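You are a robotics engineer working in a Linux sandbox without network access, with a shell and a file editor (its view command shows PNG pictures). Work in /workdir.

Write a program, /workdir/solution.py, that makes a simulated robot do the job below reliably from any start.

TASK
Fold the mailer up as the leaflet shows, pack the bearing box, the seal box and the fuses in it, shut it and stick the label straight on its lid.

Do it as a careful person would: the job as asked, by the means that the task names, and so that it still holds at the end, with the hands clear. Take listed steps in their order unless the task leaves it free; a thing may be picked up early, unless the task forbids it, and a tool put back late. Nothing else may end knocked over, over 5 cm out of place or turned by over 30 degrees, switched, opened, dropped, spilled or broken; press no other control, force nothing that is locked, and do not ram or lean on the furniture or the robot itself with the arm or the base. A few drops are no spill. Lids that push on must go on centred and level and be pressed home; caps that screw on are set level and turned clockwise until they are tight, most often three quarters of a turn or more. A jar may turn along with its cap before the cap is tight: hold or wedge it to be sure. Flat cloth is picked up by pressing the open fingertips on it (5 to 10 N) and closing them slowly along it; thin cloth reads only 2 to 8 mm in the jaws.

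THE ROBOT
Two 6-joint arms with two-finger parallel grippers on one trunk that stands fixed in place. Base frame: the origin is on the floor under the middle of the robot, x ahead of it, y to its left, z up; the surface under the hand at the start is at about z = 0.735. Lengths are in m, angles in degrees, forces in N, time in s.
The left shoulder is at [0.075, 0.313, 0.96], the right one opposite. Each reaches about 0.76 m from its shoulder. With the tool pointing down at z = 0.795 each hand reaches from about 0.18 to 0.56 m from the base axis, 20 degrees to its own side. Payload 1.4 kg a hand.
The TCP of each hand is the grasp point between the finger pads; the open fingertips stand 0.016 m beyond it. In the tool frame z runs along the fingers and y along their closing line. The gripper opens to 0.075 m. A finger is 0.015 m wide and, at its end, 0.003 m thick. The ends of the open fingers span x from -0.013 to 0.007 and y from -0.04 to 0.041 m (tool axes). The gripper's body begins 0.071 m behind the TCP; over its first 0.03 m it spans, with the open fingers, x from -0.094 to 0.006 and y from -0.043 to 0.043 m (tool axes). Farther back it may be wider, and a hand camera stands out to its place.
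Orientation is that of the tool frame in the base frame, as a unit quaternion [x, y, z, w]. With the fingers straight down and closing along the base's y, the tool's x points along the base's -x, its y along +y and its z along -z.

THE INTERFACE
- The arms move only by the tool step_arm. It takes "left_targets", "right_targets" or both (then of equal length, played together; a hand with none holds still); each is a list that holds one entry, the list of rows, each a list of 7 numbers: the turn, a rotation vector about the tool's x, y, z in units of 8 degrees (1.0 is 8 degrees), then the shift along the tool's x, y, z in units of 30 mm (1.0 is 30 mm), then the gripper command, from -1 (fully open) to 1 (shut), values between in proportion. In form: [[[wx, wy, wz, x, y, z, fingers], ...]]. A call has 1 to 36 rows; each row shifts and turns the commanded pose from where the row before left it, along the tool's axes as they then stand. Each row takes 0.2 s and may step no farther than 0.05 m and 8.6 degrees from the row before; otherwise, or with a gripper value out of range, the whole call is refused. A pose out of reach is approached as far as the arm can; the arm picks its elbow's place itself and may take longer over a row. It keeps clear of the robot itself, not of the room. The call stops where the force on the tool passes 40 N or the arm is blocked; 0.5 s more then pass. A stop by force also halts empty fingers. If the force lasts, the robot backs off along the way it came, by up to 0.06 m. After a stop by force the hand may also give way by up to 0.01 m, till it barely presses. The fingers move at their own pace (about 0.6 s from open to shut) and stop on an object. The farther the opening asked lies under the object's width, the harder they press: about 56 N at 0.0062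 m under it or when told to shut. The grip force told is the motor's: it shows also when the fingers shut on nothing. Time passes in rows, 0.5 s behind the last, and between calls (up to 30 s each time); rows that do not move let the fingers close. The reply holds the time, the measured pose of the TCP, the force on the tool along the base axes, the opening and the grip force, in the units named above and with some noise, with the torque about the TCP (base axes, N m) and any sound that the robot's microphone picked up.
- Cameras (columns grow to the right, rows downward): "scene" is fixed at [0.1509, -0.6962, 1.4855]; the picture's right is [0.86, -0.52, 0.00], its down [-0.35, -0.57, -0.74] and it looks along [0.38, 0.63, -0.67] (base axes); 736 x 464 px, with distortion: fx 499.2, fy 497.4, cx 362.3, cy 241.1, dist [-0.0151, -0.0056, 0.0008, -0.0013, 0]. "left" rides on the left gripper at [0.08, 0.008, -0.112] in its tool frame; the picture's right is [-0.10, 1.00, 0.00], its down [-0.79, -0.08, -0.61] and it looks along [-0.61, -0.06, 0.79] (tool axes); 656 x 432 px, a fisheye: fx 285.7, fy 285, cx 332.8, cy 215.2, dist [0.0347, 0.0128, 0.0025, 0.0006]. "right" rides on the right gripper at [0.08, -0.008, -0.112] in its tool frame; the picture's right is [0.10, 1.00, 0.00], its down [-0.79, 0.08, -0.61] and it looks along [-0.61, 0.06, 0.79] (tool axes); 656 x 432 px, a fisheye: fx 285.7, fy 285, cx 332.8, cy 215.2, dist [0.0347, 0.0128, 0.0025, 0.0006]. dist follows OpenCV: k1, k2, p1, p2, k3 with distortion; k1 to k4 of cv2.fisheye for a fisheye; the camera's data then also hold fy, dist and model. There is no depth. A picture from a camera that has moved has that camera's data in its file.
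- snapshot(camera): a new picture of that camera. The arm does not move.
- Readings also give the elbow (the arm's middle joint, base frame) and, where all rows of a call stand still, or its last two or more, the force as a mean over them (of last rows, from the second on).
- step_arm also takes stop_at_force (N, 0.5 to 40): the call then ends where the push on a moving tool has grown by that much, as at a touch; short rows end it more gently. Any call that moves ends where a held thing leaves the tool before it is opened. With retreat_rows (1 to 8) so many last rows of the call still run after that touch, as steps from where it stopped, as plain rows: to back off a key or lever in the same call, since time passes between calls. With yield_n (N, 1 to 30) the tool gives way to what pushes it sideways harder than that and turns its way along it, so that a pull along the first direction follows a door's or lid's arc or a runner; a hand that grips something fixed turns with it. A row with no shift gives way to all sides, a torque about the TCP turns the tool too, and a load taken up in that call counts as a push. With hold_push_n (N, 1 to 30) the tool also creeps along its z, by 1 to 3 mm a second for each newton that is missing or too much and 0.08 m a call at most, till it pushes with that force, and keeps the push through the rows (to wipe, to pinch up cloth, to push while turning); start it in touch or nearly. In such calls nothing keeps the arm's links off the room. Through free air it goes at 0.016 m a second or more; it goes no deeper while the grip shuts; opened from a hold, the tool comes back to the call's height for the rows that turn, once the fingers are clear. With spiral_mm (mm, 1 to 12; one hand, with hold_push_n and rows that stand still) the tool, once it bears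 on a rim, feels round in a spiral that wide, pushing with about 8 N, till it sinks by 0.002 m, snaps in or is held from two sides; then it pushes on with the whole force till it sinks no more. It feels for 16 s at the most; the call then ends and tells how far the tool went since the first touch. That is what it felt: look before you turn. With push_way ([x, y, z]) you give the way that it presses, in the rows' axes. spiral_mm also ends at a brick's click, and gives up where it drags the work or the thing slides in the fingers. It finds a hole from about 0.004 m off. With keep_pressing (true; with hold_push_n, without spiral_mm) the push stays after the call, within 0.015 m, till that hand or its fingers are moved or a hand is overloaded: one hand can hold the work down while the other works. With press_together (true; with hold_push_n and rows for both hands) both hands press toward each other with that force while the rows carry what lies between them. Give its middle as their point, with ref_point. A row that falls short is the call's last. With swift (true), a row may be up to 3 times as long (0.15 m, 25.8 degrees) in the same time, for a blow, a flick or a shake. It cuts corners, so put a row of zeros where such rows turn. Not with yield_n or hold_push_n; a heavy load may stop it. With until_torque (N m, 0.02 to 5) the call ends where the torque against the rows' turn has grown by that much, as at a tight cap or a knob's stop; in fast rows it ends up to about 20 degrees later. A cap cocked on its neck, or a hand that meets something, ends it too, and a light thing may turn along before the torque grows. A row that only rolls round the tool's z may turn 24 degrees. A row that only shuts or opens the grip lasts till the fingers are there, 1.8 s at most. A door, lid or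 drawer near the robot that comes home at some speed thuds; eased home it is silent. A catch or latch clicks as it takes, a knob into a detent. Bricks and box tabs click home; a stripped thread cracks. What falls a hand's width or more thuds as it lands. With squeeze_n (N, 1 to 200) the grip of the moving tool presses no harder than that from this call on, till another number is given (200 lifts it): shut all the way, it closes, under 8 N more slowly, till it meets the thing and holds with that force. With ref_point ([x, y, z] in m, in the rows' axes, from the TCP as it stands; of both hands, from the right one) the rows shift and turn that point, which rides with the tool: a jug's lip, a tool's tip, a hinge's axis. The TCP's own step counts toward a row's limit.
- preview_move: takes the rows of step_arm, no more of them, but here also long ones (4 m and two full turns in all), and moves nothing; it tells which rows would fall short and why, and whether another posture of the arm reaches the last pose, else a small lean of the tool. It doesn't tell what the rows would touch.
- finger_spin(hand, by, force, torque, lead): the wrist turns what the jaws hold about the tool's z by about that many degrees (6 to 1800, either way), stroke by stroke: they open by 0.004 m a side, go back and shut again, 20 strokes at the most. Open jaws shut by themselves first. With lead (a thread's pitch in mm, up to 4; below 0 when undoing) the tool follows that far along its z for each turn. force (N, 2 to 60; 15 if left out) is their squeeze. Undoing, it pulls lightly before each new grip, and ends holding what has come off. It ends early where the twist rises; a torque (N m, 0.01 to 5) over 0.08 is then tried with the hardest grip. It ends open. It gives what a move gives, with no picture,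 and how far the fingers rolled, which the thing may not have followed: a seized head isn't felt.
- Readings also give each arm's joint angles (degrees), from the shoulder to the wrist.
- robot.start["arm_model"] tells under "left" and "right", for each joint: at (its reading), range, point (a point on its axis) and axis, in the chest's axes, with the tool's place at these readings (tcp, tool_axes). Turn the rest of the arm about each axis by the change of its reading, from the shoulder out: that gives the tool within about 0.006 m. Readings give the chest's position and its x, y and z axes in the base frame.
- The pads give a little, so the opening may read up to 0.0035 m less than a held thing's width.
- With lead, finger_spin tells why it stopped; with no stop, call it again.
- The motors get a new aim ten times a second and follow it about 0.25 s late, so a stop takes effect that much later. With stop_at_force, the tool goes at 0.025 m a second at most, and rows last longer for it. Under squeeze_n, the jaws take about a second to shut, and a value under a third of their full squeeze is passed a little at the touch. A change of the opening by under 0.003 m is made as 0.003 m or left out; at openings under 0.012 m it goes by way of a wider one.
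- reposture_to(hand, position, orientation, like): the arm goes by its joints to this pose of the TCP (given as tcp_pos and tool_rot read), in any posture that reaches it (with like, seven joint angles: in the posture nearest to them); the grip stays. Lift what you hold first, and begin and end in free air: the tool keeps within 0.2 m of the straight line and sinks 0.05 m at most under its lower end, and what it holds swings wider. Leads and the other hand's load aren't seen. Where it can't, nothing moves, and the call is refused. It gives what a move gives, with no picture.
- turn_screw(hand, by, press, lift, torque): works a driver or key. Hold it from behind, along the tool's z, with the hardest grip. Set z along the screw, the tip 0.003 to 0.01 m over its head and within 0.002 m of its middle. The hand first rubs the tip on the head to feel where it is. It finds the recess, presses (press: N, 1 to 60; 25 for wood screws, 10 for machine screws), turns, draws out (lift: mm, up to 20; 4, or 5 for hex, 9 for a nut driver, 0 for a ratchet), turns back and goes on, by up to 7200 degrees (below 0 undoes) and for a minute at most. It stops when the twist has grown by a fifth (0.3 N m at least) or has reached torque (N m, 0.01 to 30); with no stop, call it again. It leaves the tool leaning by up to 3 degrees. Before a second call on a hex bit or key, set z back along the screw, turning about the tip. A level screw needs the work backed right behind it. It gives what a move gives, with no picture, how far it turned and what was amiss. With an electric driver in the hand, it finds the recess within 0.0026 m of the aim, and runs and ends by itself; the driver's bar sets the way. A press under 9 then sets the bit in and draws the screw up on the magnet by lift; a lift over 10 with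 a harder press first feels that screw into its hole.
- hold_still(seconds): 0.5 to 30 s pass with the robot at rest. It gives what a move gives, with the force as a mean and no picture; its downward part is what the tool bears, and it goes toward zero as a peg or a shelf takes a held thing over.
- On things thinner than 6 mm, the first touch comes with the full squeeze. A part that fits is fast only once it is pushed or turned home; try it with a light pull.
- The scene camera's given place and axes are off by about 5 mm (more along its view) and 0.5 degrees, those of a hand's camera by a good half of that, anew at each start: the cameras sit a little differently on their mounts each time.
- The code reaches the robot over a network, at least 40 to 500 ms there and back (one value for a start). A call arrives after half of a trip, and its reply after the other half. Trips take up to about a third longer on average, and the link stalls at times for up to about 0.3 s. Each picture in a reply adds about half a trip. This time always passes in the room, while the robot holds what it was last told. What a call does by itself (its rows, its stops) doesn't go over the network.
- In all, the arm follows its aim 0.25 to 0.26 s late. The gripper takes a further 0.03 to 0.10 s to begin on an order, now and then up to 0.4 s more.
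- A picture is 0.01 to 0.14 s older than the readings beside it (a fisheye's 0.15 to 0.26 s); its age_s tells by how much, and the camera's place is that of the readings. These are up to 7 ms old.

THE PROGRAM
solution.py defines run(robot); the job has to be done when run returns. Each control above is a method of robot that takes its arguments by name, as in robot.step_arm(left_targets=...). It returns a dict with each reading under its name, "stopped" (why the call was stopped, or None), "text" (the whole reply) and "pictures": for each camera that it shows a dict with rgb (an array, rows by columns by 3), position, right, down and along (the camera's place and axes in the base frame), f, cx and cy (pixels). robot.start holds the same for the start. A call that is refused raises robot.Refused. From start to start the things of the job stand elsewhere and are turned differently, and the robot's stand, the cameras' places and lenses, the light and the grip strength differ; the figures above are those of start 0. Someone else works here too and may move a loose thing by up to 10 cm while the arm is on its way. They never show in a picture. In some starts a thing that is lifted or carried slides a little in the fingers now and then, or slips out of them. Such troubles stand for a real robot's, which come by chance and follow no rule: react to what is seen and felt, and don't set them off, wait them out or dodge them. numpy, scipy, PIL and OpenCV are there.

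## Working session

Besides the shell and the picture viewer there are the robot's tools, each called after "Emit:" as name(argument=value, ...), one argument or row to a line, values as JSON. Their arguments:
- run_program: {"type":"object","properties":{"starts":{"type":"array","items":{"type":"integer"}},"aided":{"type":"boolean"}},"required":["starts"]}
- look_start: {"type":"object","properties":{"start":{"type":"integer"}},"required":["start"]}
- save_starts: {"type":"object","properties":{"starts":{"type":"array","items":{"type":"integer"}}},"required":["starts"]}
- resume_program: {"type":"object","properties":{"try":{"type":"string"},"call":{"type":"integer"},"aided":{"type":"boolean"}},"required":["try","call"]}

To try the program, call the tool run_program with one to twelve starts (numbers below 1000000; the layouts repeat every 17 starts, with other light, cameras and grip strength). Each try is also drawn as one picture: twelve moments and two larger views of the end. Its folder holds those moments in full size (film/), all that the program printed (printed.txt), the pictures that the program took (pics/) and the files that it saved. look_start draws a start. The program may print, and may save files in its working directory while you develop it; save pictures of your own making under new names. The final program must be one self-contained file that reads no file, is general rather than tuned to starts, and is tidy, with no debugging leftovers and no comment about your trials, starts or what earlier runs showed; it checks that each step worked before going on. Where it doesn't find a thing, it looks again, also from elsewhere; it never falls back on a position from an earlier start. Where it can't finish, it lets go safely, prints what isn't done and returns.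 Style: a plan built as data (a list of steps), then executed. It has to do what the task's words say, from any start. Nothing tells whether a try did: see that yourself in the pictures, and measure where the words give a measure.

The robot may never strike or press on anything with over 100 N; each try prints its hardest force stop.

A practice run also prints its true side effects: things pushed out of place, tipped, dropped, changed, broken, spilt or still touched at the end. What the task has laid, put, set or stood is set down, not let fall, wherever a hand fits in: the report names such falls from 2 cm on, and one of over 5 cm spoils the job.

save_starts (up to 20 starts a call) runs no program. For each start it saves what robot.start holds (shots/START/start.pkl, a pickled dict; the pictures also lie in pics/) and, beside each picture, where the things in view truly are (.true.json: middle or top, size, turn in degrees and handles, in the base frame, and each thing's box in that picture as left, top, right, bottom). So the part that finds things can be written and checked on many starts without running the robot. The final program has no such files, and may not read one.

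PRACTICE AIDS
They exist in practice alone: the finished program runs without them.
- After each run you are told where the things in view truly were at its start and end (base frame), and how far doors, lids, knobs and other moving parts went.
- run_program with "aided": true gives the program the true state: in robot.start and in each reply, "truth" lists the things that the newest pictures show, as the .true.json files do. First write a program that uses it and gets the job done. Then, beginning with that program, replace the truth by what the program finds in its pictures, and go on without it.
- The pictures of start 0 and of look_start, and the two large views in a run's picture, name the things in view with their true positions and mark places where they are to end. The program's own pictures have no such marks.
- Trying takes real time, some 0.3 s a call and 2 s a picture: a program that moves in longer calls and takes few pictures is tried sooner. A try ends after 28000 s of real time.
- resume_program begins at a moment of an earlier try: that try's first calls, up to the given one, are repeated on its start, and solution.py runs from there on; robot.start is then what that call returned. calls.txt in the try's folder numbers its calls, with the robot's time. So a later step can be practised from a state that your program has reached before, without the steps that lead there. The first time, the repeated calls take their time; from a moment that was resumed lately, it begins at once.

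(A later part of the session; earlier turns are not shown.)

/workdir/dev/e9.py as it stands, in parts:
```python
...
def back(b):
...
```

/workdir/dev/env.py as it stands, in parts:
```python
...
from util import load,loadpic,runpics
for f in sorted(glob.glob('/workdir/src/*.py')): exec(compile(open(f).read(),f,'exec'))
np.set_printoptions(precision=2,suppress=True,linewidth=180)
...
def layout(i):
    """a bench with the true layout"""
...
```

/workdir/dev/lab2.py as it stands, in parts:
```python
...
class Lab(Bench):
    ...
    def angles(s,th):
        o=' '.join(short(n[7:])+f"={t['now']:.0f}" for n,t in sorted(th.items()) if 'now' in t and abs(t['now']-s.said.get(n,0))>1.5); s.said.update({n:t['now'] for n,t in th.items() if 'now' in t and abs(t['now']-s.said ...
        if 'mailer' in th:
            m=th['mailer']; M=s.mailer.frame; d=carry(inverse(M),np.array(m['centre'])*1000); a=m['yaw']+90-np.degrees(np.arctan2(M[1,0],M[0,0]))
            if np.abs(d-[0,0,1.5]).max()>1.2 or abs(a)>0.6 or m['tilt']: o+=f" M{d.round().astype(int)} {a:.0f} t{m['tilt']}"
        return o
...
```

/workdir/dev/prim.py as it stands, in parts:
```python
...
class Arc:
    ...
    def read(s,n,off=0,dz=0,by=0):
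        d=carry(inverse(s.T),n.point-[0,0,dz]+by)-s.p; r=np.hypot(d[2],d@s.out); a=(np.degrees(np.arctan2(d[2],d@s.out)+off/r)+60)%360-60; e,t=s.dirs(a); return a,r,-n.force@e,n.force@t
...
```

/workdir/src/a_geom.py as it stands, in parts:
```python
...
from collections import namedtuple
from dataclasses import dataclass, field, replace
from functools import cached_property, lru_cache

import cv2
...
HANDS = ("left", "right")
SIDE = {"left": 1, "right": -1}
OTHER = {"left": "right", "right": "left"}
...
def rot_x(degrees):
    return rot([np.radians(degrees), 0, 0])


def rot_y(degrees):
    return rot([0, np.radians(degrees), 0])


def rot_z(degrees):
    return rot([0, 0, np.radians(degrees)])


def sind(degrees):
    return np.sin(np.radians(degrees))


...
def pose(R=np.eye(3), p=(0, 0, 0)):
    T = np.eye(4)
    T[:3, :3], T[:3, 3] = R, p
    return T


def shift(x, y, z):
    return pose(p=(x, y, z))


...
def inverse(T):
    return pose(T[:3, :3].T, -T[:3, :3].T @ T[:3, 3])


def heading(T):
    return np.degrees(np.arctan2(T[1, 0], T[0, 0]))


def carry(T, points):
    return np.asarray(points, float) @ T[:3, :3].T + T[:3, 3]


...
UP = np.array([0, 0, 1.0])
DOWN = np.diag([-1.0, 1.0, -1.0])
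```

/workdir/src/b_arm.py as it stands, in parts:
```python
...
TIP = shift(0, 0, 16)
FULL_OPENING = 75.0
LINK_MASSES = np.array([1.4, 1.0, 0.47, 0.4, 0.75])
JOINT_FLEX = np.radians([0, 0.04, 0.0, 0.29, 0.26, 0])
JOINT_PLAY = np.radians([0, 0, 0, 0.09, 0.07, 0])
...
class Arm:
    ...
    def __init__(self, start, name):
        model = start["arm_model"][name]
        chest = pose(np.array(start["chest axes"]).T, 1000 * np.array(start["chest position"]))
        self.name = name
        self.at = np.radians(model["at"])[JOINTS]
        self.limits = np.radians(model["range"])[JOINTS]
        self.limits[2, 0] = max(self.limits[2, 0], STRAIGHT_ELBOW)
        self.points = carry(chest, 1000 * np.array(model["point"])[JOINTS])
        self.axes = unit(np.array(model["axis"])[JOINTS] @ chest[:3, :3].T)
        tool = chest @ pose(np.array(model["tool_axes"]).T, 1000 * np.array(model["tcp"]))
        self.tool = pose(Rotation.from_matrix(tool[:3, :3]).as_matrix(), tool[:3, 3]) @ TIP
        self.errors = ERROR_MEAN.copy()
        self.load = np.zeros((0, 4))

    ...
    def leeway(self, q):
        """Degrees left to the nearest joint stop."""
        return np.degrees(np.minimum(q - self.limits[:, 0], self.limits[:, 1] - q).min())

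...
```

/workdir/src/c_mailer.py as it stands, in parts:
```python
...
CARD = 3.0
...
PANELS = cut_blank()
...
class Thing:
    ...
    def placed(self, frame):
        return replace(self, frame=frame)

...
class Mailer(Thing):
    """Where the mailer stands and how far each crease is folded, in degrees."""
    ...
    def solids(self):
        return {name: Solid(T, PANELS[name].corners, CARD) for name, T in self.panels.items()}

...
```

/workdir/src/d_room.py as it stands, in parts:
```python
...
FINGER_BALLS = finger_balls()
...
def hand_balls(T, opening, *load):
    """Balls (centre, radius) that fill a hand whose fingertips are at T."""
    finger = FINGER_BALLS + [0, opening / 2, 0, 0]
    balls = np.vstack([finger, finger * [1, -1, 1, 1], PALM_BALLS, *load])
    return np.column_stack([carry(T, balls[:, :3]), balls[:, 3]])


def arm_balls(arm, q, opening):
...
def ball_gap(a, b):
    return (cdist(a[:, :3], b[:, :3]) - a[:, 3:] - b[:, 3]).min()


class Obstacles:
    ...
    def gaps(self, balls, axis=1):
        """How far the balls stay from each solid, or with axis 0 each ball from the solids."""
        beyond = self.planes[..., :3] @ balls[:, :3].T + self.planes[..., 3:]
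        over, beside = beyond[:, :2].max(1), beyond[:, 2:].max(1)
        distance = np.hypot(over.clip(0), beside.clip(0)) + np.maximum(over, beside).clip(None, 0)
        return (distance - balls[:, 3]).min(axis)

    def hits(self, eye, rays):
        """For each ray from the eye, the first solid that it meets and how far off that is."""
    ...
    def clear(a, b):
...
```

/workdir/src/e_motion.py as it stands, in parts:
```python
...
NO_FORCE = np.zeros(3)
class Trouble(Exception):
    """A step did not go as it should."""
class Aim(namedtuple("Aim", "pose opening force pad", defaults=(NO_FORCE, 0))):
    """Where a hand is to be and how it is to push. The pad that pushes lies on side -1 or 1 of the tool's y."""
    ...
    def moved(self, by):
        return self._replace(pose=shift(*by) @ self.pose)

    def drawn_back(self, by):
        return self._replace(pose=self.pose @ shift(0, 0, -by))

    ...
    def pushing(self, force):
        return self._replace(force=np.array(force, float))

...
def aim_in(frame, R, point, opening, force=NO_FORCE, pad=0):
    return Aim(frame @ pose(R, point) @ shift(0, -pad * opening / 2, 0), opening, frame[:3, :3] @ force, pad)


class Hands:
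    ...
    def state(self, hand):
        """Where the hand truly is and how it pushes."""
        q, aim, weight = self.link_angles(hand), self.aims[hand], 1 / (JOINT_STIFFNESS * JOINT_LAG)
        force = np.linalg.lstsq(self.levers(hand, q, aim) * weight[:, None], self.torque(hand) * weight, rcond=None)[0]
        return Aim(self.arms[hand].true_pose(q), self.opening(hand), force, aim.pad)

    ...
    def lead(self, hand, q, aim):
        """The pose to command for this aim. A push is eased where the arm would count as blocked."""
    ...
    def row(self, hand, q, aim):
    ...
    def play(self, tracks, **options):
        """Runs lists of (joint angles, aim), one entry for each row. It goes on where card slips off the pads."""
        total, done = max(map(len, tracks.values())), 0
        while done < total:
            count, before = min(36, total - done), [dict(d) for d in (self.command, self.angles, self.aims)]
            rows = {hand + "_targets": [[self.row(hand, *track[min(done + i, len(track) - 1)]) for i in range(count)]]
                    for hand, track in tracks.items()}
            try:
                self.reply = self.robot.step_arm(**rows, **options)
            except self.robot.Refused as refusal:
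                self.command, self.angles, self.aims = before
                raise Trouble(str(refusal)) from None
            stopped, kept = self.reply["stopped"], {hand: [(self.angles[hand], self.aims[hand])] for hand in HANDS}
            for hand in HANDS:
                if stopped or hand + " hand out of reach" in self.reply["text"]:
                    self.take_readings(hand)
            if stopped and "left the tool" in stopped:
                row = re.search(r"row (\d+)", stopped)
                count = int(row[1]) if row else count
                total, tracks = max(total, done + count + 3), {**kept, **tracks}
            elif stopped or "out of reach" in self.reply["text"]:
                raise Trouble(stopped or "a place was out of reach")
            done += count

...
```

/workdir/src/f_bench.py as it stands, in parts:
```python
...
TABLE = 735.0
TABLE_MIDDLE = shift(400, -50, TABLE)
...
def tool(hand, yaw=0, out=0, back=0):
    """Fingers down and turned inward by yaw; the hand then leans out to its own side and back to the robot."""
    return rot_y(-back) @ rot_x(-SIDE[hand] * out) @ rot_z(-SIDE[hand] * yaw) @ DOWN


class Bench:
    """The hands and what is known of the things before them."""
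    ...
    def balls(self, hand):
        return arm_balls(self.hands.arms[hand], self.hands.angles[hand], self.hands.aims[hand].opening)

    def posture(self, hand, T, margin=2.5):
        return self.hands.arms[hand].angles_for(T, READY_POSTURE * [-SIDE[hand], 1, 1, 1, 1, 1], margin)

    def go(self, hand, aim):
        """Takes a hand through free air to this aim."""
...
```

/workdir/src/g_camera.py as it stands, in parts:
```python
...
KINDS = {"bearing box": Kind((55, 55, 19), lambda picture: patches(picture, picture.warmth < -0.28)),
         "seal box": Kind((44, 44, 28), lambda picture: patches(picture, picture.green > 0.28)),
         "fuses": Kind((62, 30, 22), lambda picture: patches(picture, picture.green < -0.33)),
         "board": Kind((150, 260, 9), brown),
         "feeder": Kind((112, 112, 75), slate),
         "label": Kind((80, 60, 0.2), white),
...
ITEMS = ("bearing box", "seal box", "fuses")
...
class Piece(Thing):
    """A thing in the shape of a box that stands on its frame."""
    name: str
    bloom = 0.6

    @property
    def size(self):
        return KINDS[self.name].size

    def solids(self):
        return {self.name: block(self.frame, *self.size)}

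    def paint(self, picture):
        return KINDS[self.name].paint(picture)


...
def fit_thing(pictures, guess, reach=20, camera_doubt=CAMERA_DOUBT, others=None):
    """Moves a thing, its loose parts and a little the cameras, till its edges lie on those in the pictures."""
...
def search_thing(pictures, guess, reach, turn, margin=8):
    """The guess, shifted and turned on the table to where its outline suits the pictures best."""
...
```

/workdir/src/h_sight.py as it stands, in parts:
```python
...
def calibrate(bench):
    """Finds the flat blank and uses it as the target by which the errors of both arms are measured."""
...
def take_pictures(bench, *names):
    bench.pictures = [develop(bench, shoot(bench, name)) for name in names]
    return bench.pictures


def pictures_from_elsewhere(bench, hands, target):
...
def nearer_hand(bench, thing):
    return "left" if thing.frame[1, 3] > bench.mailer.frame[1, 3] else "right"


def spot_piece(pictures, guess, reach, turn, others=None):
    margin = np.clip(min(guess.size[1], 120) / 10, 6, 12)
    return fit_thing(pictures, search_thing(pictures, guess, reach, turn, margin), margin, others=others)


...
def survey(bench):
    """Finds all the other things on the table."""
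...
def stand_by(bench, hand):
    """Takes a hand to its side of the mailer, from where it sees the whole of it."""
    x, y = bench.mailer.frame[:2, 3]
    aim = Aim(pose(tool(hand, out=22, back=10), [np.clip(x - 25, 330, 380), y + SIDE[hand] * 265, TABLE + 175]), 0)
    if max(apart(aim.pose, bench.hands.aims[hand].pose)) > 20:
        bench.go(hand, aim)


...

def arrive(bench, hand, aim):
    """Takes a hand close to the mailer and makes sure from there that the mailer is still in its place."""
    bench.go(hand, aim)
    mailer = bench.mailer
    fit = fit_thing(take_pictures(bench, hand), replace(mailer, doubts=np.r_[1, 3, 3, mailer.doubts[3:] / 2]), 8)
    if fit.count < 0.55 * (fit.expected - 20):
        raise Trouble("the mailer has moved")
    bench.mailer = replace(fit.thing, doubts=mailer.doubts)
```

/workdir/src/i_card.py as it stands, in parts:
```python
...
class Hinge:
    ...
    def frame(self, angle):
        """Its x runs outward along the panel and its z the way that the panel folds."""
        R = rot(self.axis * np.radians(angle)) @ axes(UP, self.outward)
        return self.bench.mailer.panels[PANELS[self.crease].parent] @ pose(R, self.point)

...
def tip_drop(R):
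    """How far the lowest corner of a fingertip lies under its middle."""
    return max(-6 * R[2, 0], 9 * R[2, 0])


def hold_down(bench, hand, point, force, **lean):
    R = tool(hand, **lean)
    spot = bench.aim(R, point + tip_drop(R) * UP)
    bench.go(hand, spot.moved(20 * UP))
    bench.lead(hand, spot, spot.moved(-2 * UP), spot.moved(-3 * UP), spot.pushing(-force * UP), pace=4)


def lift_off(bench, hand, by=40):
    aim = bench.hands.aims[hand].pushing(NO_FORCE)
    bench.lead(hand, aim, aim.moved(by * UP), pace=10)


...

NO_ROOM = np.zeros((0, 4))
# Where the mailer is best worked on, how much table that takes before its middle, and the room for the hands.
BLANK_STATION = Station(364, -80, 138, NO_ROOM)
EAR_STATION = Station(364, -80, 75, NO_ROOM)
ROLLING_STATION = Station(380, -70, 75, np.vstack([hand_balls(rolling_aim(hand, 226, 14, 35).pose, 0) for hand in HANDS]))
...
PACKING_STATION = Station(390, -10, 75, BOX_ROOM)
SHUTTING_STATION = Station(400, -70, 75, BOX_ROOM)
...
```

```bash
cd /workdir && cat > tmp/p3.py <<'E'
exec(open('/workdir/tmp/p1.py').read().split("A={")[0])
b=layout(10); arm=b.hands.arms['left']; p=b.pieces['fuses']; O=Obstacles(b.solids(*ITEMS)); print(np.degrees(arm.limits).T)
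for turn in (90,):
  for skew in (0,-8):
   for roll in (0,6,-6):
    o=''
    for lean in (36,40,44,48,52,56):
        R=rot_z(turn+skew)@rot_x(roll)@rot_y(-lean)@DOWN; T=p.frame@pose(R,[0,0,4+tip_drop(R)+abs(sind(roll))*31]); q,miss=b.posture('left',T)
        B=arm_balls(arm,q,75); o+=' | %d miss %.0f lee %.0f gap %.0f'%(lean,miss,arm.leeway(q),O.gaps(B[2*len(FINGER_BALLS):]).min())
    print(skew,roll,o)
print(np.degrees(q))
b=layout(0); F=shift(390,-10,TABLE); b.mailer=OPEN_BOX.placed(F); O=Obstacles(b.solids('table','base')); arm=b.hands.arms['left']
for w,yaw,u,v in ((62,0,5,40),(62,0,5,-40),(51,0,24,-28),(51,0,-16,-28),(69,0,-19,-34),(69,0,28,-34),(37,90,-19,-34),(37,90,-14,-34),(37,-90,-19,34)):
    o=''
    for lean in (0,8,16,24,30,36,42,48):
        best=(-99,0,'')
        for roll in (-12,-6,0,6,12):
            R=rot_z(-yaw)@rot_x(roll)@rot_y(-lean)@DOWN; T=F@pose(R,[u,v,3+4+tip_drop(R)+abs(sind(roll))*(w-7)/2]); q,miss=b.posture('left',T)
            if miss<1: g=O.gaps(arm_balls(arm,q,w)); best=max(best,(g.min(),roll,''.join(x[0] for x in O.names[g.argmin()].split())))
        o+=' %4.0f/%3d %-4s'%best
    print(w,yaw,u,v,o)
E
python tmp/p3.py
```

```text
[[-148.  -88.   18.  -88.    2. -118.]
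 [ 173.  118.  175.   88.  178.  118.]]
0 0  | 36 miss 408 lee 2 gap -54 | 40 miss 282 lee 3 gap -33 | 44 miss 44 lee 3 gap -17 | 48 miss 9 lee 3 gap -36 | 52 miss 0 lee 10 gap 7 | 56 miss 0 lee 24 gap -3
0 6  | 36 miss 424 lee 2 gap -58 | 40 miss 405 lee 2 gap -55 | 44 miss 231 lee 3 gap -40 | 48 miss 99 lee 3 gap -39 | 52 miss 63 lee 3 gap -36 | 56 miss 0 lee 13 gap -0
0 -6  | 36 miss 365 lee 3 gap -35 | 40 miss 50 lee 3 gap -12 | 44 miss 32 lee 3 gap 16 | 48 miss 0 lee 6 gap 19 | 52 miss 0 lee 22 gap 10 | 56 miss 0 lee 31 gap -0
-8 0  | 36 miss 402 lee 2 gap -49 | 40 miss 262 lee 3 gap 21 | 44 miss 34 lee 3 gap 5 | 48 miss 2 lee 3 gap 16 | 52 miss 0 lee 22 gap 7 | 56 miss 0 lee 32 gap -4
-8 6  | 36 miss 414 lee 2 gap -53 | 40 miss 283 lee 3 gap -36 | 44 miss 44 lee 3 gap -12 | 48 miss 9 lee 3 gap -42 | 52 miss 0 lee 14 gap 10 | 56 miss 0 lee 27 gap -0
-8 -6  | 36 miss 271 lee 3 gap -35 | 40 miss 42 lee 3 gap 0 | 44 miss 140 lee 11 gap 24 | 48 miss 0 lee 16 gap 21 | 52 miss 0 lee 28 gap 10 | 56 miss 0 lee 37 gap -0
[ -7.57  73.24  54.51  -2.8  105.37  17.6 ]
62 0 5 40   -29/-12 tf    -38/ 12 tf    -34/-12 tf     -8/ 12 tf    -10/ 12 l       1/ 12 l       9/ 12 liw     4/ 12 fw  
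62 0 5 -40   -30/  0 tf    -10/ 12 rlw   -11/ 12 l      -6/  0 l     -10/ 12 rlw     1/-12 l       6/-12 riw     4/-12 fw  
51 0 24 -28   -26/-12 tf    -28/  6 l     -18/ 12 tf    -11/ 12 l     -12/-12 l      -7/ -6 l      -6/ 12 rlw     6/ -6 l   
51 0 -16 -28   -23/ 12 tf    -10/ 12 l     -12/ 12 rlw     1/ 12 rlw     7/  0 fw      1/  0 fw     -4/  0 fw     -7/  0 fw  
69 0 -19 -34   -18/ 12 l     -12/  6 l      -9/  6 rlw     4/ -6 l       3/ -6 fw     -2/ -6 fw     -5/  0 fw     -9/-12 fw  
69 0 28 -34   -22/-12 tf    -32/  6 l     -15/ 12 l     -15/ 12 l      -8/ -6 l     -10/  6 rlw   -10/ -6 l       2/-12 l   
37 90 -19 -34    -7/  0 rwt     2/  0 fw     -4/  6 fw     -4/  6 fw     -4/  6 fw     -4/  6 fw     -5/  6 fw     -8/  6 fw  
37 90 -14 -34    -6/  0 rwt     1/  6 rwt     1/  6 fw      1/  6 tf      0/  6 tf     -2/  6 low    -2/  6 fw     -4/  6 low 
37 -90 -19 34   -99/  0       -99/  0       -99/  0       -99/  0       -99/  0       -99/  0       -99/  0       -99/  0     
```

```bash
cd /workdir && cat > src/j_pack.py <<'E'


# ---------------------------------------------------------------- packing

# Where each item goes with its long side across the box, and how the hand must lean to fit between wall and lid.
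Berth = namedtuple("Berth", "u v back out")
BERTHS = {"bearing box": Berth(4, 39, 42, -9), "seal box": Berth(23, -27, 48, 3), "fuses": Berth(-21, -33, 27, 6)}
Hold = namedtuple("Hold", "hand pose width")


def ease(bench, hand, aim, obstacles):
    """How freely a hand takes up an aim: the least of its gaps in mm and of the leeway of its joints in degrees."""
    arm, (q, miss) = bench.hands.arms[hand], bench.posture(hand, aim.pose)
    gaps = obstacles.gaps(arm_balls(arm, q, aim.opening)) + 7 * np.isin(obstacles.names, ["table", "board", "base"])
    return min(gaps.min(), arm.leeway(q) - 2) - miss


def best_hold(bench, item, lean, deviations, turns):
    """The easiest hold on an item at about this lean, or None."""
    obstacles, rated = Obstacles(bench.solids(item.name)), []
    for hand, turn, deviation in product(HANDS, turns, deviations):
        R = tool(hand, back=lean + deviation)
        hold = Hold(hand, pose(rot_z(turn)) @ pose(R, [7 * R[0, 2], 0, 3 + tip_drop(R)]), item.size[turn % 180 == 0])
        aim = Aim(item.frame @ hold.pose, FULL_OPENING)
        rating = min(ease(bench, hand, aim, obstacles), ease(bench, hand, aim.drawn_back(25).moved(30 * UP), obstacles), 9)
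        if rating > 1:
            rated.append((rating - 0.4 * abs(deviation) - 0.5 * (hand == "right"), hold))
    return max(rated, key=lambda pair: pair[0], default=(0, None))[1]


def pick_up(bench, item, hold):
    hand, hands = hold.hand, bench.hands
    bench.go(hand, Aim(item.frame @ hold.pose, FULL_OPENING).drawn_back(25).moved(30 * UP))
    aim = Aim(see_closely(bench, hand, item).frame @ hold.pose, FULL_OPENING)
    bench.lead(hand, aim.drawn_back(15).moved(18 * UP), aim, aim)
    bench.lead(hand, aim.opened(hold.width - 10), *[aim.opened(0)] * 3, pace=8, squeeze=30)
    if abs(hands.opening(hand) - hold.width) > 6:
        raise Trouble(f"the {item.name} does not sit in the jaws")
    radius = min(item.size) / 2
    corners = np.array(list(product((-1, 1), repeat=3))) * (np.divide(item.size, 2) - 0.6 * radius) + item.size[2] / 2 * UP
    hands.arms[hand].load = np.column_stack([carry(inverse(hold.pose), corners), np.full(8, radius)])
    del bench.pieces[item.name]
    bench.lead(hand, aim.opened(0).moved(15 * UP), aim.opened(0).drawn_back(15).moved(30 * UP))


def set_down(bench, item, hold, R, point, entry):
    """Lowers an item from the entry to a point of its support, with the hand turned as R, and lets go of it there."""
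    hand, turn = hold.hand, R @ hold.pose[:3, :3].T
    centre = pose(turn, point + np.abs(turn[2]) @ item.size / 2 * UP)
    aim = Aim(centre @ shift(0, 0, -item.size[2] / 2) @ hold.pose, 0)
    bench.go(hand, aim.moved(entry))
    weight = bench.hands.state(hand).force
    if abs(bench.hands.opening(hand) - hold.width) > 6:
        raise Trouble(f"the {item.name} has slipped out")
    bench.hands.arms[hand].load = NO_BALLS
    bench.pieces[item.name] = item.placed(pose(rot_z(heading(centre)), point))
    bench.lead(hand, aim.moved(entry).pushing(weight), aim.moved(0.4 * entry * [0.6, 0.6, 1]).pushing(weight), aim.pushing(weight), aim)
    opened = aim.opened(min(hold.width + 7, FULL_OPENING))
    bench.lead(hand, aim.opened(hold.width - 8), pace=60)
    bench.lead(hand, *[opened] * 3, opened.moved(0.4 * entry * [0.6, 0.2, 1]), opened.moved(entry))


def bring_nearer(bench, item):
    """Moves an item that cannot be taken as its berth needs to a free place where it can."""
    hold = best_hold(bench, item, 30, range(-30, 27, 4), (0, 90, 180, 270))
    if not hold:
        raise Trouble(f"no hand can take the {item.name}")
    obstacles, side = Obstacles(bench.solids(item.name, "table")), SIDE[hold.hand]
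    places = np.array([(x, side * y, TABLE, 55) for x in range(430, 520, 20) for y in range(140, 460, 20)])
    place = max(places, key=lambda ball: min(obstacles.gaps(ball[None]).min(), 20) - 0.02 * np.hypot(ball[0] - 470, abs(ball[1]) - 280))
    pick_up(bench, item, hold)
    set_down(bench, item, hold, rot_z(180 - heading(hold.pose)) @ hold.pose[:3, :3], place[:3], 40 * UP)


def pack(bench, name):
    item, berth = find_item(bench, name), BERTHS[name]
    hold = best_hold(bench, item, berth.back, (0, -5, 5, -10, 10), (90, 270) if item.size[0] > item.size[1] else (0, 90, 180, 270))
    if not hold:
        return bring_nearer(bench, item)
    pick_up(bench, item, hold)
    see_mailer_unmoved(bench, "scene", OTHER[hold.hand])
    frame, entry = bench.mailer.frame, [-11 - 0.4 * berth.u, -0.3 * berth.v, 72]
    R = frame[:3, :3] @ rot_x(-berth.out) @ tool(hold.hand, back=berth.back)
    set_down(bench, item, hold, R, carry(frame, [berth.u, berth.v, CARD]), frame[:3, :3] @ entry)


def is_packed(bench, name):
    """Looks into the box from above."""
    hand = "left" if bench.mailer.frame[1, 3] > -60 else "right"
    bench.go(hand, bench.aim(tool(hand, 90, 25, 15), [-5, SIDE[hand] * -60, 120]))
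    item = find_item(bench, name)
    u, v, _ = carry(inverse(bench.mailer.frame), item.frame[:3, 3])
    if abs(u) < 42 and abs(v) < 70:
        bench.packed[name] = inverse(bench.mailer.frame) @ bench.pieces.pop(name).frame
    return name in bench.packed


# ---------------------------------------------------------------- labelling

LABEL_PLACE = shift(-1, -20, 60)


def label_lean(bench):
    """The lean at which the right hand best reaches both the label and the lid."""
    obstacles = Obstacles(bench.solids("label", "feeder", *PANELS))
    places = bench.pieces["label"].frame @ shift(-50, 0, 20), *(bench.mailer.frame @ LABEL_PLACE @ shift(x, 0, 12) for x in (-20, -75))
    return max(((back, out) for back in range(40, 58, 2) for out in (5, 10, 15, 20, 25)),
               key=lambda lean: min(10, *(ease(bench, "right", aim_in(place, tool("right", -90, lean[1], lean[0]), [0, 0, 0], 30), obstacles)
                                          for place in places)) - 0.1 * np.hypot(lean[0] - 50, lean[1] - 15))


def lay_label(bench):
    """Peels the label off by its free end and lays it on the lid, where the other hand holds it while the jaws come off."""
    hand, (back, out) = "right", label_lean(bench)
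    R, frame = tool(hand, -90, out, back), bench.pieces["label"].frame

    def at(x, z, opening=0):
        return aim_in(frame, R, [x, 0, z], opening)

    bench.go(hand, at(-28, 3, 30).drawn_back(30))
    frame = see_closely(bench, hand, bench.pieces["label"]).frame
    bench.lead(hand, at(-28, 3, 30).drawn_back(22), at(-28, 2, 30), pace=4)
    bench.lead(hand, *[at(-27, 7)] * 4, at(-21, 23), at(-14, 45), at(-14, 80), pace=3, squeeze=200)
    frame = bench.mailer.frame @ LABEL_PLACE
    bench.go(hand, at(-12, 85))
    see_mailer_unmoved(bench, "scene", *HANDS)
    frame = bench.mailer.frame @ LABEL_PLACE
    bench.lead(hand, at(-12, 70), at(-12, 44), at(-21, 23), at(-26, 10), pace=3)
    hold_down(bench, "left", carry(LABEL_PLACE, [13, 0, 1]), 15, out=45)
    bench.lead(hand, *[at(-26, 12, 16)] * 5, at(-75, 12, 16), at(-75, 60, 24), pace=3)
    lift_off(bench, "left")


def smooth_label(bench):
    frame, R, way = bench.pieces["label"].frame, tool("right", back=5), []
    for x in (-8, -20, -33, 5, 19, 33):
        spot = aim_in(frame, R, [x, 0, 0], 26)
        way += [spot.moved(20 * UP), spot, *[spot.pushing(-9 * UP)] * 2, spot, spot.moved(20 * UP)]
    arrive(bench, "right", way[0])
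    bench.lead("right", *way)


def is_labelled(bench):
    place = bench.mailer.frame @ LABEL_PLACE
    fit = spot_piece(bench.pictures, Piece(place, "label"), 50, 30)
    if fit.share > 0.6:
        bench.pieces["label"] = fit.thing
    return fit.share > 0.6 and abs(heading(inverse(place) @ fit.thing.frame)) < 6
E
cat > src/k_plan.py <<'E'


# ---------------------------------------------------------------- the plan

@dataclass
class Step:
    """An action, the folds that it must leave as (least, most) degrees, and any further check."""
    name: str
    action: partial
    folds: dict = field(default_factory=dict)
    check: partial = None
    tries: int = 4
    may_skip: bool = False

    def is_done(self, bench):
        return (all(low <= bench.mailer.folds[name] <= high for name, (low, high) in self.folds.items())
                and (self.check is None or self.check(bench)))


def moving(purpose, station, action=move_mailer, tries=3):
    return Step("place the mailer for " + purpose, partial(action, station=station),
                check=partial(stands_at, station=station), tries=tries, may_skip=True)


def locked(side):
    return {f"{side} outer wall": (80, 100), f"{side} wall top": (60, 120), f"{side} inner wall": (70, 120)}


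LIFTED, SQUARE = (11, 110), (68, 110)
PLAN = [
    moving("folding", BLANK_STATION, slide_blank, tries=8),
    Step("lift the front wall", partial(pinch_up, hand="right", crease="front wall", along=-45, width=58.2,
                                        lean={"yaw": 90}, press=24, squeeze=16), {"front wall": LIFTED}, tries=6),
    Step("fold the front wall up", sweep_front_wall, {"front wall": SQUARE}),
    moving("its ears", EAR_STATION),
    Step("lift the right back ear", partial(pinch_up, hand="right", crease="right back ear", along=82, width=52.75,
                                            lean={"back": 8}, press=16, squeeze=9), {"right back ear": LIFTED}, tries=6),
    Step("fold the right back ear in", fold_right_back_ear, {"right back ear": SQUARE}),
    Step("fold the left back ear in", fold_left_back_ear, {"back wall": LIFTED, "left back ear": SQUARE}),
    Step("fold the back wall up", crease_back_wall, {"back wall": (31, 110)}),
    *(Step(f"fold the {side} front ear in", partial(fold_front_ear, hand=side), {side + " front ear": SQUARE}) for side in HANDS),
    *(Step(f"crease the {side} side", partial(crease_side, hand=side), {side + " outer wall": LIFTED}) for side in HANDS[::-1]),
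    moving("its side walls", ROLLING_STATION),
    Step("lock the left side wall", roll_left_side, locked("left")),
    Step("lock the right side wall", roll_right_side, locked("right")),
    moving("packing", PACKING_STATION),
    *(Step("pack the " + name, partial(pack, name=name), check=partial(is_packed, name=name), tries=6) for name in ITEMS),
    *(Step(f"fold the {side} lid wing", partial(fold_wing, hand=side), {side + " lid wing": (87, 120)}) for side in HANDS[::-1]),
    moving("shutting", SHUTTING_STATION),
    Step("fold the tuck flap", fold_tuck_flap, {"tuck flap": (42, 110)}),
    Step("tuck the lid in", tuck_lid_in, {"lid": (62, 100), "tuck flap": (80, 130)}),
    Step("press the lid home", press_lid, {"lid": (87, 100)}),
    Step("lay the label on the lid", lay_label, check=is_labelled),
    Step("press the label on", smooth_label, {"lid": (87, 100)}, is_labelled),
]


def back_off(bench):
    """Takes all push off the hands, opens them and draws them back."""
    hands = bench.hands
    for hand in HANDS:
        with suppress(Trouble):
            now = hands.state(hand).pushing(NO_FORCE)
            hands.arms[hand].load = NO_BALLS
            if Obstacles(bench.solids()).gaps(hand_balls(now.pose, now.opening)).min() < 25:
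                opened = now.opened(min(now.opening + 16, FULL_OPENING))
                bench.lead(hand, now, opened, opened, opened.drawn_back(40).moved(10 * UP))


def carry_out(bench, step):
    if step.may_skip and step.is_done(bench):
        return
    for _ in range(step.tries):
        try:
            step.action(bench)
        except Trouble as trouble:
            print(f"{step.name}: {trouble}")
            back_off(bench)
        inspect(bench, step.folds)
        if step.is_done(bench):
            return
    raise Trouble(f"it did not work in {step.tries} tries")


def run(robot):
    bench, left = Bench(robot), list(PLAN)
    try:
        calibrate(bench)
        survey(bench)
        while left:
            carry_out(bench, left[0])
            del left[0]
    except Trouble as trouble:
        back_off(bench)
        print(f"Stopped, because {trouble}. Not done: {'; '.join(step.name for step in left)}.")
E
python - <<'E'
def sub(p,*pairs):
    p='/workdir/src/'+p; s=open(p).read()
    for a,b in zip(pairs[::2],pairs[1::2]):
        assert a in s,a; s=s.replace(a,b)
    open(p,'w').write(s)
sub('a_geom.py',"from dataclasses","from contextlib import suppress\nfrom dataclasses","import cached_property, lru_cache\n","import cached_property, lru_cache, partial\nfrom itertools import product\n")
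sub('b_arm.py',"self.load = np.zeros((0, 4))","self.load = NO_BALLS","FULL_OPENING = 75.0\n","FULL_OPENING = 75.0\nNO_BALLS = np.zeros((0, 4))\n")
sub('i_card.py',"NO_ROOM = np.zeros((0, 4))\n","","NO_ROOM","NO_BALLS")
sub('e_motion.py','if stopped and "left the tool" in stopped:','if stopped and "left the tool" in stopped and not any(len(arm.load) for arm in self.arms.values()):')
sub('g_camera.py','''    name: str
    bloom = 0.6

    @property
    def size(self):
        return KINDS[self.name].size
''','''    name: str
    size: tuple = None
    bloom = 0.6

    def __post_init__(self):
        self.size = self.size or KINDS[self.name].size
''')
s=open('/workdir/src/h_sight.py').read()
s=s[:s.index('def arrive')]+'''def see_mailer_unmoved(bench, *cameras):
    mailer = bench.mailer
    fit = fit_thing(take_pictures(bench, *cameras), replace(mailer, doubts=np.r_[1, 3, 3, mailer.doubts[3:] / 2]), 8)
    if fit.count < 0.55 * (fit.expected - 20):
        raise Trouble("the mailer has moved")
    bench.mailer = replace(fit.thing, doubts=mailer.doubts)


def arrive(bench, hand, aim):
    """Takes a hand close to the mailer and makes sure from there that the mailer is still in its place."""
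    bench.go(hand, aim)
    see_mailer_unmoved(bench, hand)


def see_closely(bench, hand, piece):
    fit = fit_thing(take_pictures(bench, hand), replace(piece, doubts=np.array([4.0, 5, 5])), 9, others=bench.mailer.solids())
    if fit.count < 0.55 * fit.expected or fit.count < 10:
        raise Trouble(f"the {piece.name} has moved")
    return fit.thing


def support_under(bench, frame):
    """The frame, set on whatever lies under it."""
    solids = bench.solids()
    under = Obstacles({name: solids[name] for name in ("table", "board", "base")})
    return shift(0, 0, 100 - under.hits(frame[:3, 3] + 100 * UP, -UP[None])[1][0]) @ frame


def find_item(bench, name):
    """Finds an item wherever it is and on whichever face it lies."""
    guess = bench.pieces.get(name, Piece(TABLE_MIDDLE @ shift(0, 150, 0), name))
    length, width, height = KINDS[name].size
    pictures, others = take_pictures(bench, "scene", *HANDS), bench.mailer.solids()
    for hands in (None, [nearer_hand(bench, guess)], HANDS):
        if hands:
            pictures = pictures_from_elsewhere(bench, hands, guess.frame[:3, 3])
        for reach in (24, 480):
            frame = support_under(bench, search_thing(pictures, guess, reach, 90, 6).frame)
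            fit = max((spot_piece(pictures, Piece(frame, name, size), 18, 90, others)
                       for size in {(length, width, height), (length, height, width), (width, height, length)}), key=lambda fit: fit.share)
            if fit.share > 0.65 and fit.count > 20:
                bench.pieces[name] = fit.thing
                return fit.thing
    raise Trouble(f"the {name} is not to be found")
'''
open('/workdir/src/h_sight.py','w').write(s)
E
cat > dev/sub.py <<'E'
def sub(p,*pairs):
    import glob
    p=glob.glob('/workdir/src/'+p+'*')[0] if '/' not in p else '/workdir/'+p; s=open(p).read()
    for a,b in zip(pairs[::2],pairs[1::2]):
        assert a in s,a; s=s.replace(a,b)
    open(p,'w').write(s)
def redef(p,name,text):
    """replace a top-level def/class"""
    import glob,re
    p=glob.glob('/workdir/src/'+p+'*')[0]; s=open(p).read()
    m=re.search(r'^(def|class) '+name+r'\b.*?(?=\n\n\n|\n*\Z)',s,re.S|re.M); assert m,name
    open(p,'w').write(s[:m.start()]+text.strip('\n')+s[m.end():] if text else s[:m.start()].rstrip('\n')+s[m.end():])
E
cat > dev/dry.py <<'E'
# dry run of the plan: reach and clearances.  usage: dry.py layouts... [from=word]
exec(open('/workdir/dev/env.py').read()); import traceback
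def short(n): return ''.join(w[0] for w in n.split())
def see_mailer_unmoved(b,*c): pass
def see_closely(b,h,p): return p
def find_item(b,n): return b.pieces[n]
def is_labelled(b): b.pieces['label']=Piece(b.mailer.frame@LABEL_PLACE,'label'); return True
for s in PLAN:
    if getattr(s.check,'__name__','')=='is_labelled': s.check=is_labelled
def inspect(b,c=()):
    for hand in sorted(HANDS, key=lambda hand: -b.hands.aims[hand].pose[2, 3]): stand_by(b,hand)
VERB='-v' in sys.argv
def dry(i):
    b=layout(i); H=b.hands; worst={}; rows=[0]; grip={}
    def play(tracks,**o):
        n=max(map(len,tracks.values())); rows[0]+=n+4; O=Obstacles(b.solids())
        for i in range(n):
            for h,t in tracks.items(): H.row(h,*t[min(i,len(t)-1)])
            if i%2 and i<n-1: continue
            B={h:b.balls(h) for h in HANDS}
            def note(k,g): worst[k]=min(worst.get(k,1e9),g)
            note('arms',ball_gap(B['left'],B['right'])-10)
            C={h:arm_balls(H.arms[h],H.led.get(h,H.angles[h]),H.aims[h].opening) for h in HANDS}
            note('cmd',min(ball_gap(C['left'],C['right']),ball_gap(C['left'],B['right']),ball_gap(B['left'],C['right']))-10)
            for h in tracks:
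                note(h[0]+':cmdbody',O.gaps(C[h])[1:3].min())
                a=H.arms[h]; q=H.angles[h]; far=B[h][np.linalg.norm(B[h][:,:3]-B[h][0,:3],axis=1).clip(None,np.linalg.norm(B[h][:,:3]-B[h][len(FINGER_BALLS),:3],axis=1))>25]
                if not len(a.load):
                  for k,g in zip(O.names,O.gaps(far)):
                    if VERB or k not in (*PANELS,*ITEMS): note(h[0]+':'+(short(k) if k in PANELS else k),g)
                m=np.degrees(np.minimum(q-a.limits[:,0],a.limits[:,1]-q)); note(f'{h[0]}:J{m.argmin()+1}',m.min())
    H.play=play; H.state=lambda h:H.aims[h]; H.wait=lambda t:None
    def opening(h):
        f=sys._getframe(1); return f.f_locals['hold'].width if 'hold' in f.f_locals else max(H.aims[h].opening,2)
    H.opening=opening; out=f'## {i}'; inspect(b); worst.clear()
    for k,s in enumerate(PLAN):
        o=''; F=b.mailer.frame
        try:
            for t in range(s.tries):
                if (s.may_skip or t) and s.is_done(b): break
                s.action(b); inspect(b)
            else: o+=' NOTDONE'
            if t>1: o+=f' x{t}'
        except Trouble as e: o+=f' TROUBLE {e} {[(f.name,f.lineno) for f in traceback.extract_tb(e.__traceback__)[1:-1]]}'
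        if F is not b.mailer.frame: o+=' @%.0f,%.0f'%tuple(b.mailer.frame[:2,3])
        o+=''.join(f' {k}={g:.0f}' for k,g in worst.items() if g<6); worst.clear()
        if o: out+=('\n' if VERB else ' |')+f'{k}'+(' '+s.name if VERB else '')+o
        if 'TROUBLE' in o: break
    return out+' T%.0f'%(rows[0]/5)
if __name__=='__main__':
    from multiprocessing import get_context
    with get_context('fork').Pool(2) as p:
        for o in p.imap(dry,[int(a) for a in sys.argv[1:] if a.isdigit()] or range(17)): print(o)
E
export OMP_NUM_THREADS=1 OPENBLAS_NUM_THREADS=1; time python dev/dry.py 0 -v
```

```text
## 0
5 fold the right back ear in r:rbe=2 r:feeder=2
6 fold the left back ear in l:lbe=1 l:llw=1 r:l=-9 r:tf=3 r:rbe=-4 r:rlw=-9
7 fold the back wall up r:bw=2 r:l=-21 r:tf=-19 r:rbe=-2 r:rlw=-23
8 fold the left front ear in l:lfe=3
9 fold the right front ear in r:fw=5 r:rfe=2
10 crease the right side r:rfe=2
11 crease the left side l:lfe=3
12 place the mailer for its side walls @380,-30 r:fw=1
13 lock the left side wall r:rfe=6 r:rbe=-2 r:rlw=4 l:l=3 l:tf=2 l:lfe=-7 l:llw=-4 l:low=1 l:lwt=3 l:liw=-1
14 lock the right side wall l:lfe=4 l:low=-5 l:lwt=-5 l:liw=-4 r:l=3 r:tf=2 r:rfe=-6 r:rlw=-4 r:row=2 r:rwt=3 r:riw=-1
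15 place the mailer for packing @390,-10 r:fw=1
16 pack the bearing box l:liw=6
17 pack the seal box l:l=-1 l:tf=6 l:seal box=-1
18 pack the fuses l:l=6 l:riw=5
19 fold the right lid wing l:fw=-1 l:lwt=6 r:l=-7 r:tf=-6 r:rlw=-8
20 fold the left lid wing r:fw=-1 r:rwt=6 l:l=-7 l:tf=-6 l:llw=-7
21 place the mailer for shutting @400,-70 r:fw=1 r:rfe=4 r:row=1 r:rwt=1 r:riw=2
22 fold the tuck flap l:fw=-1 l:tf=1 l:llw=-4 r:l=-7 r:tf=-10 r:rlw=-8 r:J4=4
23 tuck the lid in l:bw=2 l:l=3 l:lbe=4 l:llw=3 l:low=2 l:lwt=5 l:liw=5 r:l=-1 r:tf=0
24 press the lid home r:l=-1 r:tf=4
25 lay the label on the lid r:label=3 T915
real	0m13.448s
user	0m12.901s
sys	0m0.464s
```

```bash
cd /workdir && export OMP_NUM_THREADS=1 OPENBLAS_NUM_THREADS=1; time python dev/dry.py | cut -c1-700
```

```text
## 0 |5 r:feeder=2 |12 @380,-30 |15 @390,-10 |21 @400,-70 |22 r:J4=4 |25 r:label=3 T915
## 1 |0 @364,-80 |12 @380,-50 |15 @390,-10 |21 @400,-70 |22 r:J4=4 |25 TROUBLE the right hand cannot reach its aim [('lay_label', 123), ('lead', 63)] r:label=5 r:J4=4 T858
## 2 |0 @310,-150 |2 r:cmdbody=-0 r:platform=1 |5 r:feeder=6 |7 r:J3=3 |8 l:J6=2 |12 TROUBLE the right hand finds no way to its aim [('inspect', 11), ('stand_by', 209)] @488,-270 r:feeder=3 T343
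## 3 |0 @352,-70 |12 @380,-40 |15 @390,-10 |21 @400,-70 |22 r:J4=4 |25 r:label=3 T923
## 4 |0 @364,-80 |12 @380,-70 |15 @390,-10 |21 @400,-70 |22 r:J4=4 |25 r:label=4 T931
## 5 |0 @412,-80 r:label=4 |1 TROUBLE the right hand cannot reach its aim [('pinch_up', 204), ('lead', 63)] T40
## 6 |0 @412,-80 |1 TROUBLE the right hand cannot reach its aim [('pinch_up', 204), ('lead', 63)] T39
## 7 |0 @328,-10 |5 r:feeder=-11 |12 @344,-110 |13 TROUBLE the right hand cannot reach its aim [('roll_left_side', 350), ('roll_side', 345), ('let_go', 91), ('lead', 63)] l:cmdbody=-7 l:platform=-8 T385
## 8 |0 @352,-110 |12 @368,-80 |15 @390,-10 |21 @400,-70 |22 r:J4=4 |25 r:label=4 T928
## 9 |0 @364,-170 |12 @380,-120 |15 @378,-60 |16 TROUBLE the left hand finds no way to its aim [('pack', 84), ('set_down', 51)] l:J4=2 T516
## 10 |0 @466,-60 |1 TROUBLE the right hand cannot reach its aim [('pinch_up', 204), ('lead', 63)] T37
## 11 |0 @412,-80 |1 TROUBLE the right hand cannot reach its aim [('pinch_up', 204), ('lead', 63)] T41
## 12 |0 @364,-100 |12 @332,-60 |13 r:J3=4 l:cmdbody=-15 l:platform=-15 |14 l:cmdbody=-16 l:platform=-15 r:cmdbody=-15 r:platform=-16 |15 @390,-10 |16 l:J6=5 |21 @400,-70 |22 r:J4=4 |25 r:label=3 T933
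## 13 |0 @364,-80 |12 @380,-50 |15 @390,-10 |21 @400,-70 |22 r:J4=4 |25 r:label=4 T928
## 14 |0 @364,-80 |12 @380,-70 |15 @390,-10 |16 l:J4=2 |21 @400,-70 |22 r:J4=4 |25 r:label=4 T927
## 15 |0 x3 @340,-90 |12 @344,-20 |13 l:cmdbody=-7 l:platform=-8 |14 l:cmdbody=-4 l:platform=-2 l:J4=3 r:cmdbody=-7 r:platform=-8 |15 @390,-10 |21 @400,-70 |22 r:J4=4 |25 r:label=3 T978
## 16 |0 @376,-30 |1 r:J4=3 |3 @358,-50 |5 r:label=-11 r:feeder=-27 |10 r:feeder=4 |12 @344,-120 |13 TROUBLE the right hand cannot reach its aim [('roll_left_side', 350), ('roll_side', 345), ('let_go', 91), ('lead', 63)] l:cmdbody=-7 l:platform=-7 T405
real	1m9.682s
user	2m11.409s
sys	0m4.770s
```

```bash
cd /workdir
python - <<'E'
import sys; sys.path.insert(0,'dev'); from sub import *
sub('dev/dry.py',"def dry(i):\n    b=layout(i); H","def rig(i):\n    b=layout(i); H","    H.opening=opening; out=","    H.opening=opening; return b,worst,rows\ndef dry(i):\n    b,worst,rows=rig(i); out=")
E
cat > dev/maps.py <<'E'
__name__='x'; exec(open('/workdir/dev/dry.py').read()); __name__='__main__'
PSI=float(([a[4:] for a in sys.argv if a.startswith('psi=')]+[0])[0])
b,_,_=rig(4); inspect(b); F=[]
for s in PLAN:
    F.append(b.mailer.folds); s.action(b); inspect(b)
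XS=range(310,486,15); YS=range(100,-241,-30)
def cell(a):
    k,x,y=a; b,worst,_=R; b.pieces={}; b.mailer=Mailer(pose(rot_z(PSI),[x,y,TABLE]),F[k]); H=b.hands
    def go(h,aim):
        q,miss=b.posture(h,aim.pose)
        if miss>8: raise Trouble('r')
        H.angles[h]=q; H.play({h:[(q,aim)]})
    b.go=go
    try: inspect(b); worst.clear(); PLAN[k].action(b)
    except Trouble as e: return 'LR'['right' in str(e)] if len(str(e))>1 else 'g'
    for n,g in worst.items():
        if g<0 and ('body' in n or 'platform' in n or 'column' in n): return 'b'
        if g<0 and n in('arms','cmd'): return 'a'
    for n,g in worst.items():
        if ':J' in n and g<2.7: return n[-1]
    return '.'
cell.__module__='__main__'; R=rig(4)
from multiprocessing import get_context
K=[int(a) for a in sys.argv[1:] if a.isdigit()]
with get_context('fork').Pool(2) as p: M=np.array(p.map(cell,[(k,x,y) for x in XS for k in K for y in YS])).reshape(len(XS),len(K),-1)
print('y 100..-230 by 30;',*['%-12s'%k for k in K])
for x,r in list(zip(XS,M))[::-1]: print(x,' '*14,*[''.join(c) for c in r])
E
export OMP_NUM_THREADS=1 OPENBLAS_NUM_THREADS=1; time python dev/maps.py 1 2 4 5 6 7 8 9 10 11;  python dev/maps.py 13 14 19 20 22 23 24
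```

```text
Traceback (most recent call last):
  File "/workdir/dev/maps.py", line 5, in <module>
    F.append(b.mailer.folds); s.action(b); inspect(b)
                              ~~~~~~~~^^^
  File "/workdir/src/j_pack.py", line 130, in lay_label
    bench.lead(hand, *[at(-26, 12, 16)] * 5, at(-75, 12, 16), at(-75, 60, 24), pace=3)
    ~~~~~~~~~~^^^^^^^^^^^^^^^^^^^^^^^^^^^^^^^^^^^^^^^^^^^^^^^^^^^^^^^^^^^^^^^^^^^^^^^^
  File "/workdir/src/f_bench.py", line 63, in lead
    self.hands.move(pace, squeeze, **{hand: list(aims)})
    ~~~~~~~~~~~~~~~^^^^^^^^^^^^^^^^^^^^^^^^^^^^^^^^^^^^^
  File "/workdir/src/e_motion.py", line 146, in move
    raise Trouble(f"the {hand} hand cannot reach its aim")
x.Trouble: the right hand cannot reach its aim

real	0m11.910s
user	0m11.678s
sys	0m0.195s
Traceback (most recent call last):
  File "/workdir/dev/maps.py", line 5, in <module>
    F.append(b.mailer.folds); s.action(b); inspect(b)
                              ~~~~~~~~^^^
  File "/workdir/src/j_pack.py", line 130, in lay_label
    bench.lead(hand, *[at(-26, 12, 16)] * 5, at(-75, 12, 16), at(-75, 60, 24), pace=3)
    ~~~~~~~~~~^^^^^^^^^^^^^^^^^^^^^^^^^^^^^^^^^^^^^^^^^^^^^^^^^^^^^^^^^^^^^^^^^^^^^^^^
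  File "/workdir/src/f_bench.py", line 63, in lead
    self.hands.move(pace, squeeze, **{hand: list(aims)})
    ~~~~~~~~~~~~~~~^^^^^^^^^^^^^^^^^^^^^^^^^^^^^^^^^^^^^
  File "/workdir/src/e_motion.py", line 146, in move
    raise Trouble(f"the {hand} hand cannot reach its aim")
x.Trouble: the right hand cannot reach its aim
```

```bash
cd /workdir && sed -i 's/^b,_,_=rig(4); inspect/b,_,_=rig(0); inspect/' dev/maps.py && export OMP_NUM_THREADS=1 OPENBLAS_NUM_THREADS=1; python dev/maps.py 1 2 4 5 6 7 8 9 10 11;  python dev/maps.py 13 14 19 20 22 23 24
```

```text
Traceback (most recent call last):
  File "/workdir/dev/maps.py", line 5, in <module>
    F.append(b.mailer.folds); s.action(b); inspect(b)
                              ~~~~~~~~^^^
  File "/workdir/src/j_pack.py", line 130, in lay_label
    bench.lead(hand, *[at(-26, 12, 16)] * 5, at(-75, 12, 16), at(-75, 60, 24), pace=3)
    ~~~~~~~~~~^^^^^^^^^^^^^^^^^^^^^^^^^^^^^^^^^^^^^^^^^^^^^^^^^^^^^^^^^^^^^^^^^^^^^^^^
  File "/workdir/src/f_bench.py", line 63, in lead
    self.hands.move(pace, squeeze, **{hand: list(aims)})
    ~~~~~~~~~~~~~~~^^^^^^^^^^^^^^^^^^^^^^^^^^^^^^^^^^^^^
  File "/workdir/src/e_motion.py", line 146, in move
    raise Trouble(f"the {hand} hand cannot reach its aim")
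x.Trouble: the right hand cannot reach its aim
Traceback (most recent call last):
  File "/workdir/dev/maps.py", line 5, in <module>
    F.append(b.mailer.folds); s.action(b); inspect(b)
                              ~~~~~~~~^^^
  File "/workdir/src/j_pack.py", line 130, in lay_label
    bench.lead(hand, *[at(-26, 12, 16)] * 5, at(-75, 12, 16), at(-75, 60, 24), pace=3)
    ~~~~~~~~~~^^^^^^^^^^^^^^^^^^^^^^^^^^^^^^^^^^^^^^^^^^^^^^^^^^^^^^^^^^^^^^^^^^^^^^^^
  File "/workdir/src/f_bench.py", line 63, in lead
    self.hands.move(pace, squeeze, **{hand: list(aims)})
    ~~~~~~~~~~~~~~~^^^^^^^^^^^^^^^^^^^^^^^^^^^^^^^^^^^^^
  File "/workdir/src/e_motion.py", line 146, in move
    raise Trouble(f"the {hand} hand cannot reach its aim")
x.Trouble: the right hand cannot reach its aim
```

```bash
cd /workdir && sed -i 's/s.action(b); inspect(b)$/s.action(b); inspect(b); s.is_done(b)/' dev/maps.py && export OMP_NUM_THREADS=1 OPENBLAS_NUM_THREADS=1; python dev/maps.py 1 2 4 5 6 7 8 9 10 11 2>&1 | tail -13;  python dev/maps.py 13 14 19 20 22 23 24 2>&1 | tail -13
```

```text
y 100..-230 by 30; 1            2            4            5            6            7            8            9            10           11          
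475                RRRRRRRRRRRR ......gggggg ggggRRRRRR.. gggggggggggg gggggggggggg gggggggggggg ......3LLLLL R........... g........... .......ggggg
460                RRRRRRRRRRRR .......ggggg gggRRRRRR... RRRRRRRggggg gggggggggggg gggggggggggg .......LLLLL R........... ............ ........gggg
445                RRRRRRRRRRRR ........gggg ggRRRRRR.... RRRRR...gggg gggggggggggg gggggggggggg ........LLLL ............ ............ ........gggg
430                RRRRRRRRR44. .........ggg gRRRRRR..... RRR.......gg gggggggggggg gggggggggggg ........LLLL ............ ............ .........ggg
415                RRRRRRRR.... .........ggg RRRRRR...... RR.........g gggggggg.... gggggggg4... .........LLL ............ ............ .........ggg
400                RRRRRR4..... ..........gg RRRRR4...... R........... gggggg...... gggggg...... .........LLL ............ ............ ..........gg
385                RRRRR4...... ...........g RRRRR....... ............ gggg4....... ggggg....... .........LLL ............ ............ ..........gg
370                RRRR........ ...........g RRRR4....... ............ ggg......... ggg4........ ..........LL ............ ............ ...........g
355                RRR4........ ............ RRRR........ ............ gg.......... gg4......... ..........LL ............ ............ ...........g
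340                RR4......... b........... RRRR........ ............ g........... gg.......... ..........Lg ............ ............ ...........g
325                RR.......... bb.......... RRR......... ............ g........... g........... .........6gg ............ ............ ............
310                R........... bb.........b RRR......... ............ ............ .........RRR ........6ggg ............ ............ ............
y 100..-230 by 30; 13           14           19           20           22           23           24          
475                gggggg.....L ............ .......ggggg g.........Lg .......ggggg ggggg...gggg ggg.........
460                gggg........ ............ .......ggggg ..........LL ........gggg ggggg....ggg gg..........
445                ggg......... ............ ........gggg ..........Lg ........4ggg gggg......gg gg..........
430                gg.......... ............ ........gggg ...........g .........ggg gggg.......g g...........
415                g........... ............ .........ggg ...........g .........ggg ggg......... g...........
400                g........... ............ .........ggg ...........g .........4gg ggg......... ............
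385                ............ ............ .........ggg ..........6g .....4444.gg ggb......... ............
370                ............ ............ .........ggg ..........6g ....4RRRR4gg ggb......... ............
355                .......3RRR. ............ .........ggg ..........gg ...4RRRRRRgg gbbbb......3 ............
340                bbbbbbbRRRRR bbbbbbbbbbbb .........ggg ..........gg ..4RRRRRRRgg gbbbb......R ............
325                bbbbbbRRRRRR baaabbbbbbbb ........6ggg ..........gg ..RRRRRRRRgg gbbbb......R ............
310                bbbbbbRRRRRR aaaaabbbbbbb ........6ggg ..........gg .4RRRRRRRRgg gbbbbbbbbbbR bbbbbbbbbbbb
```

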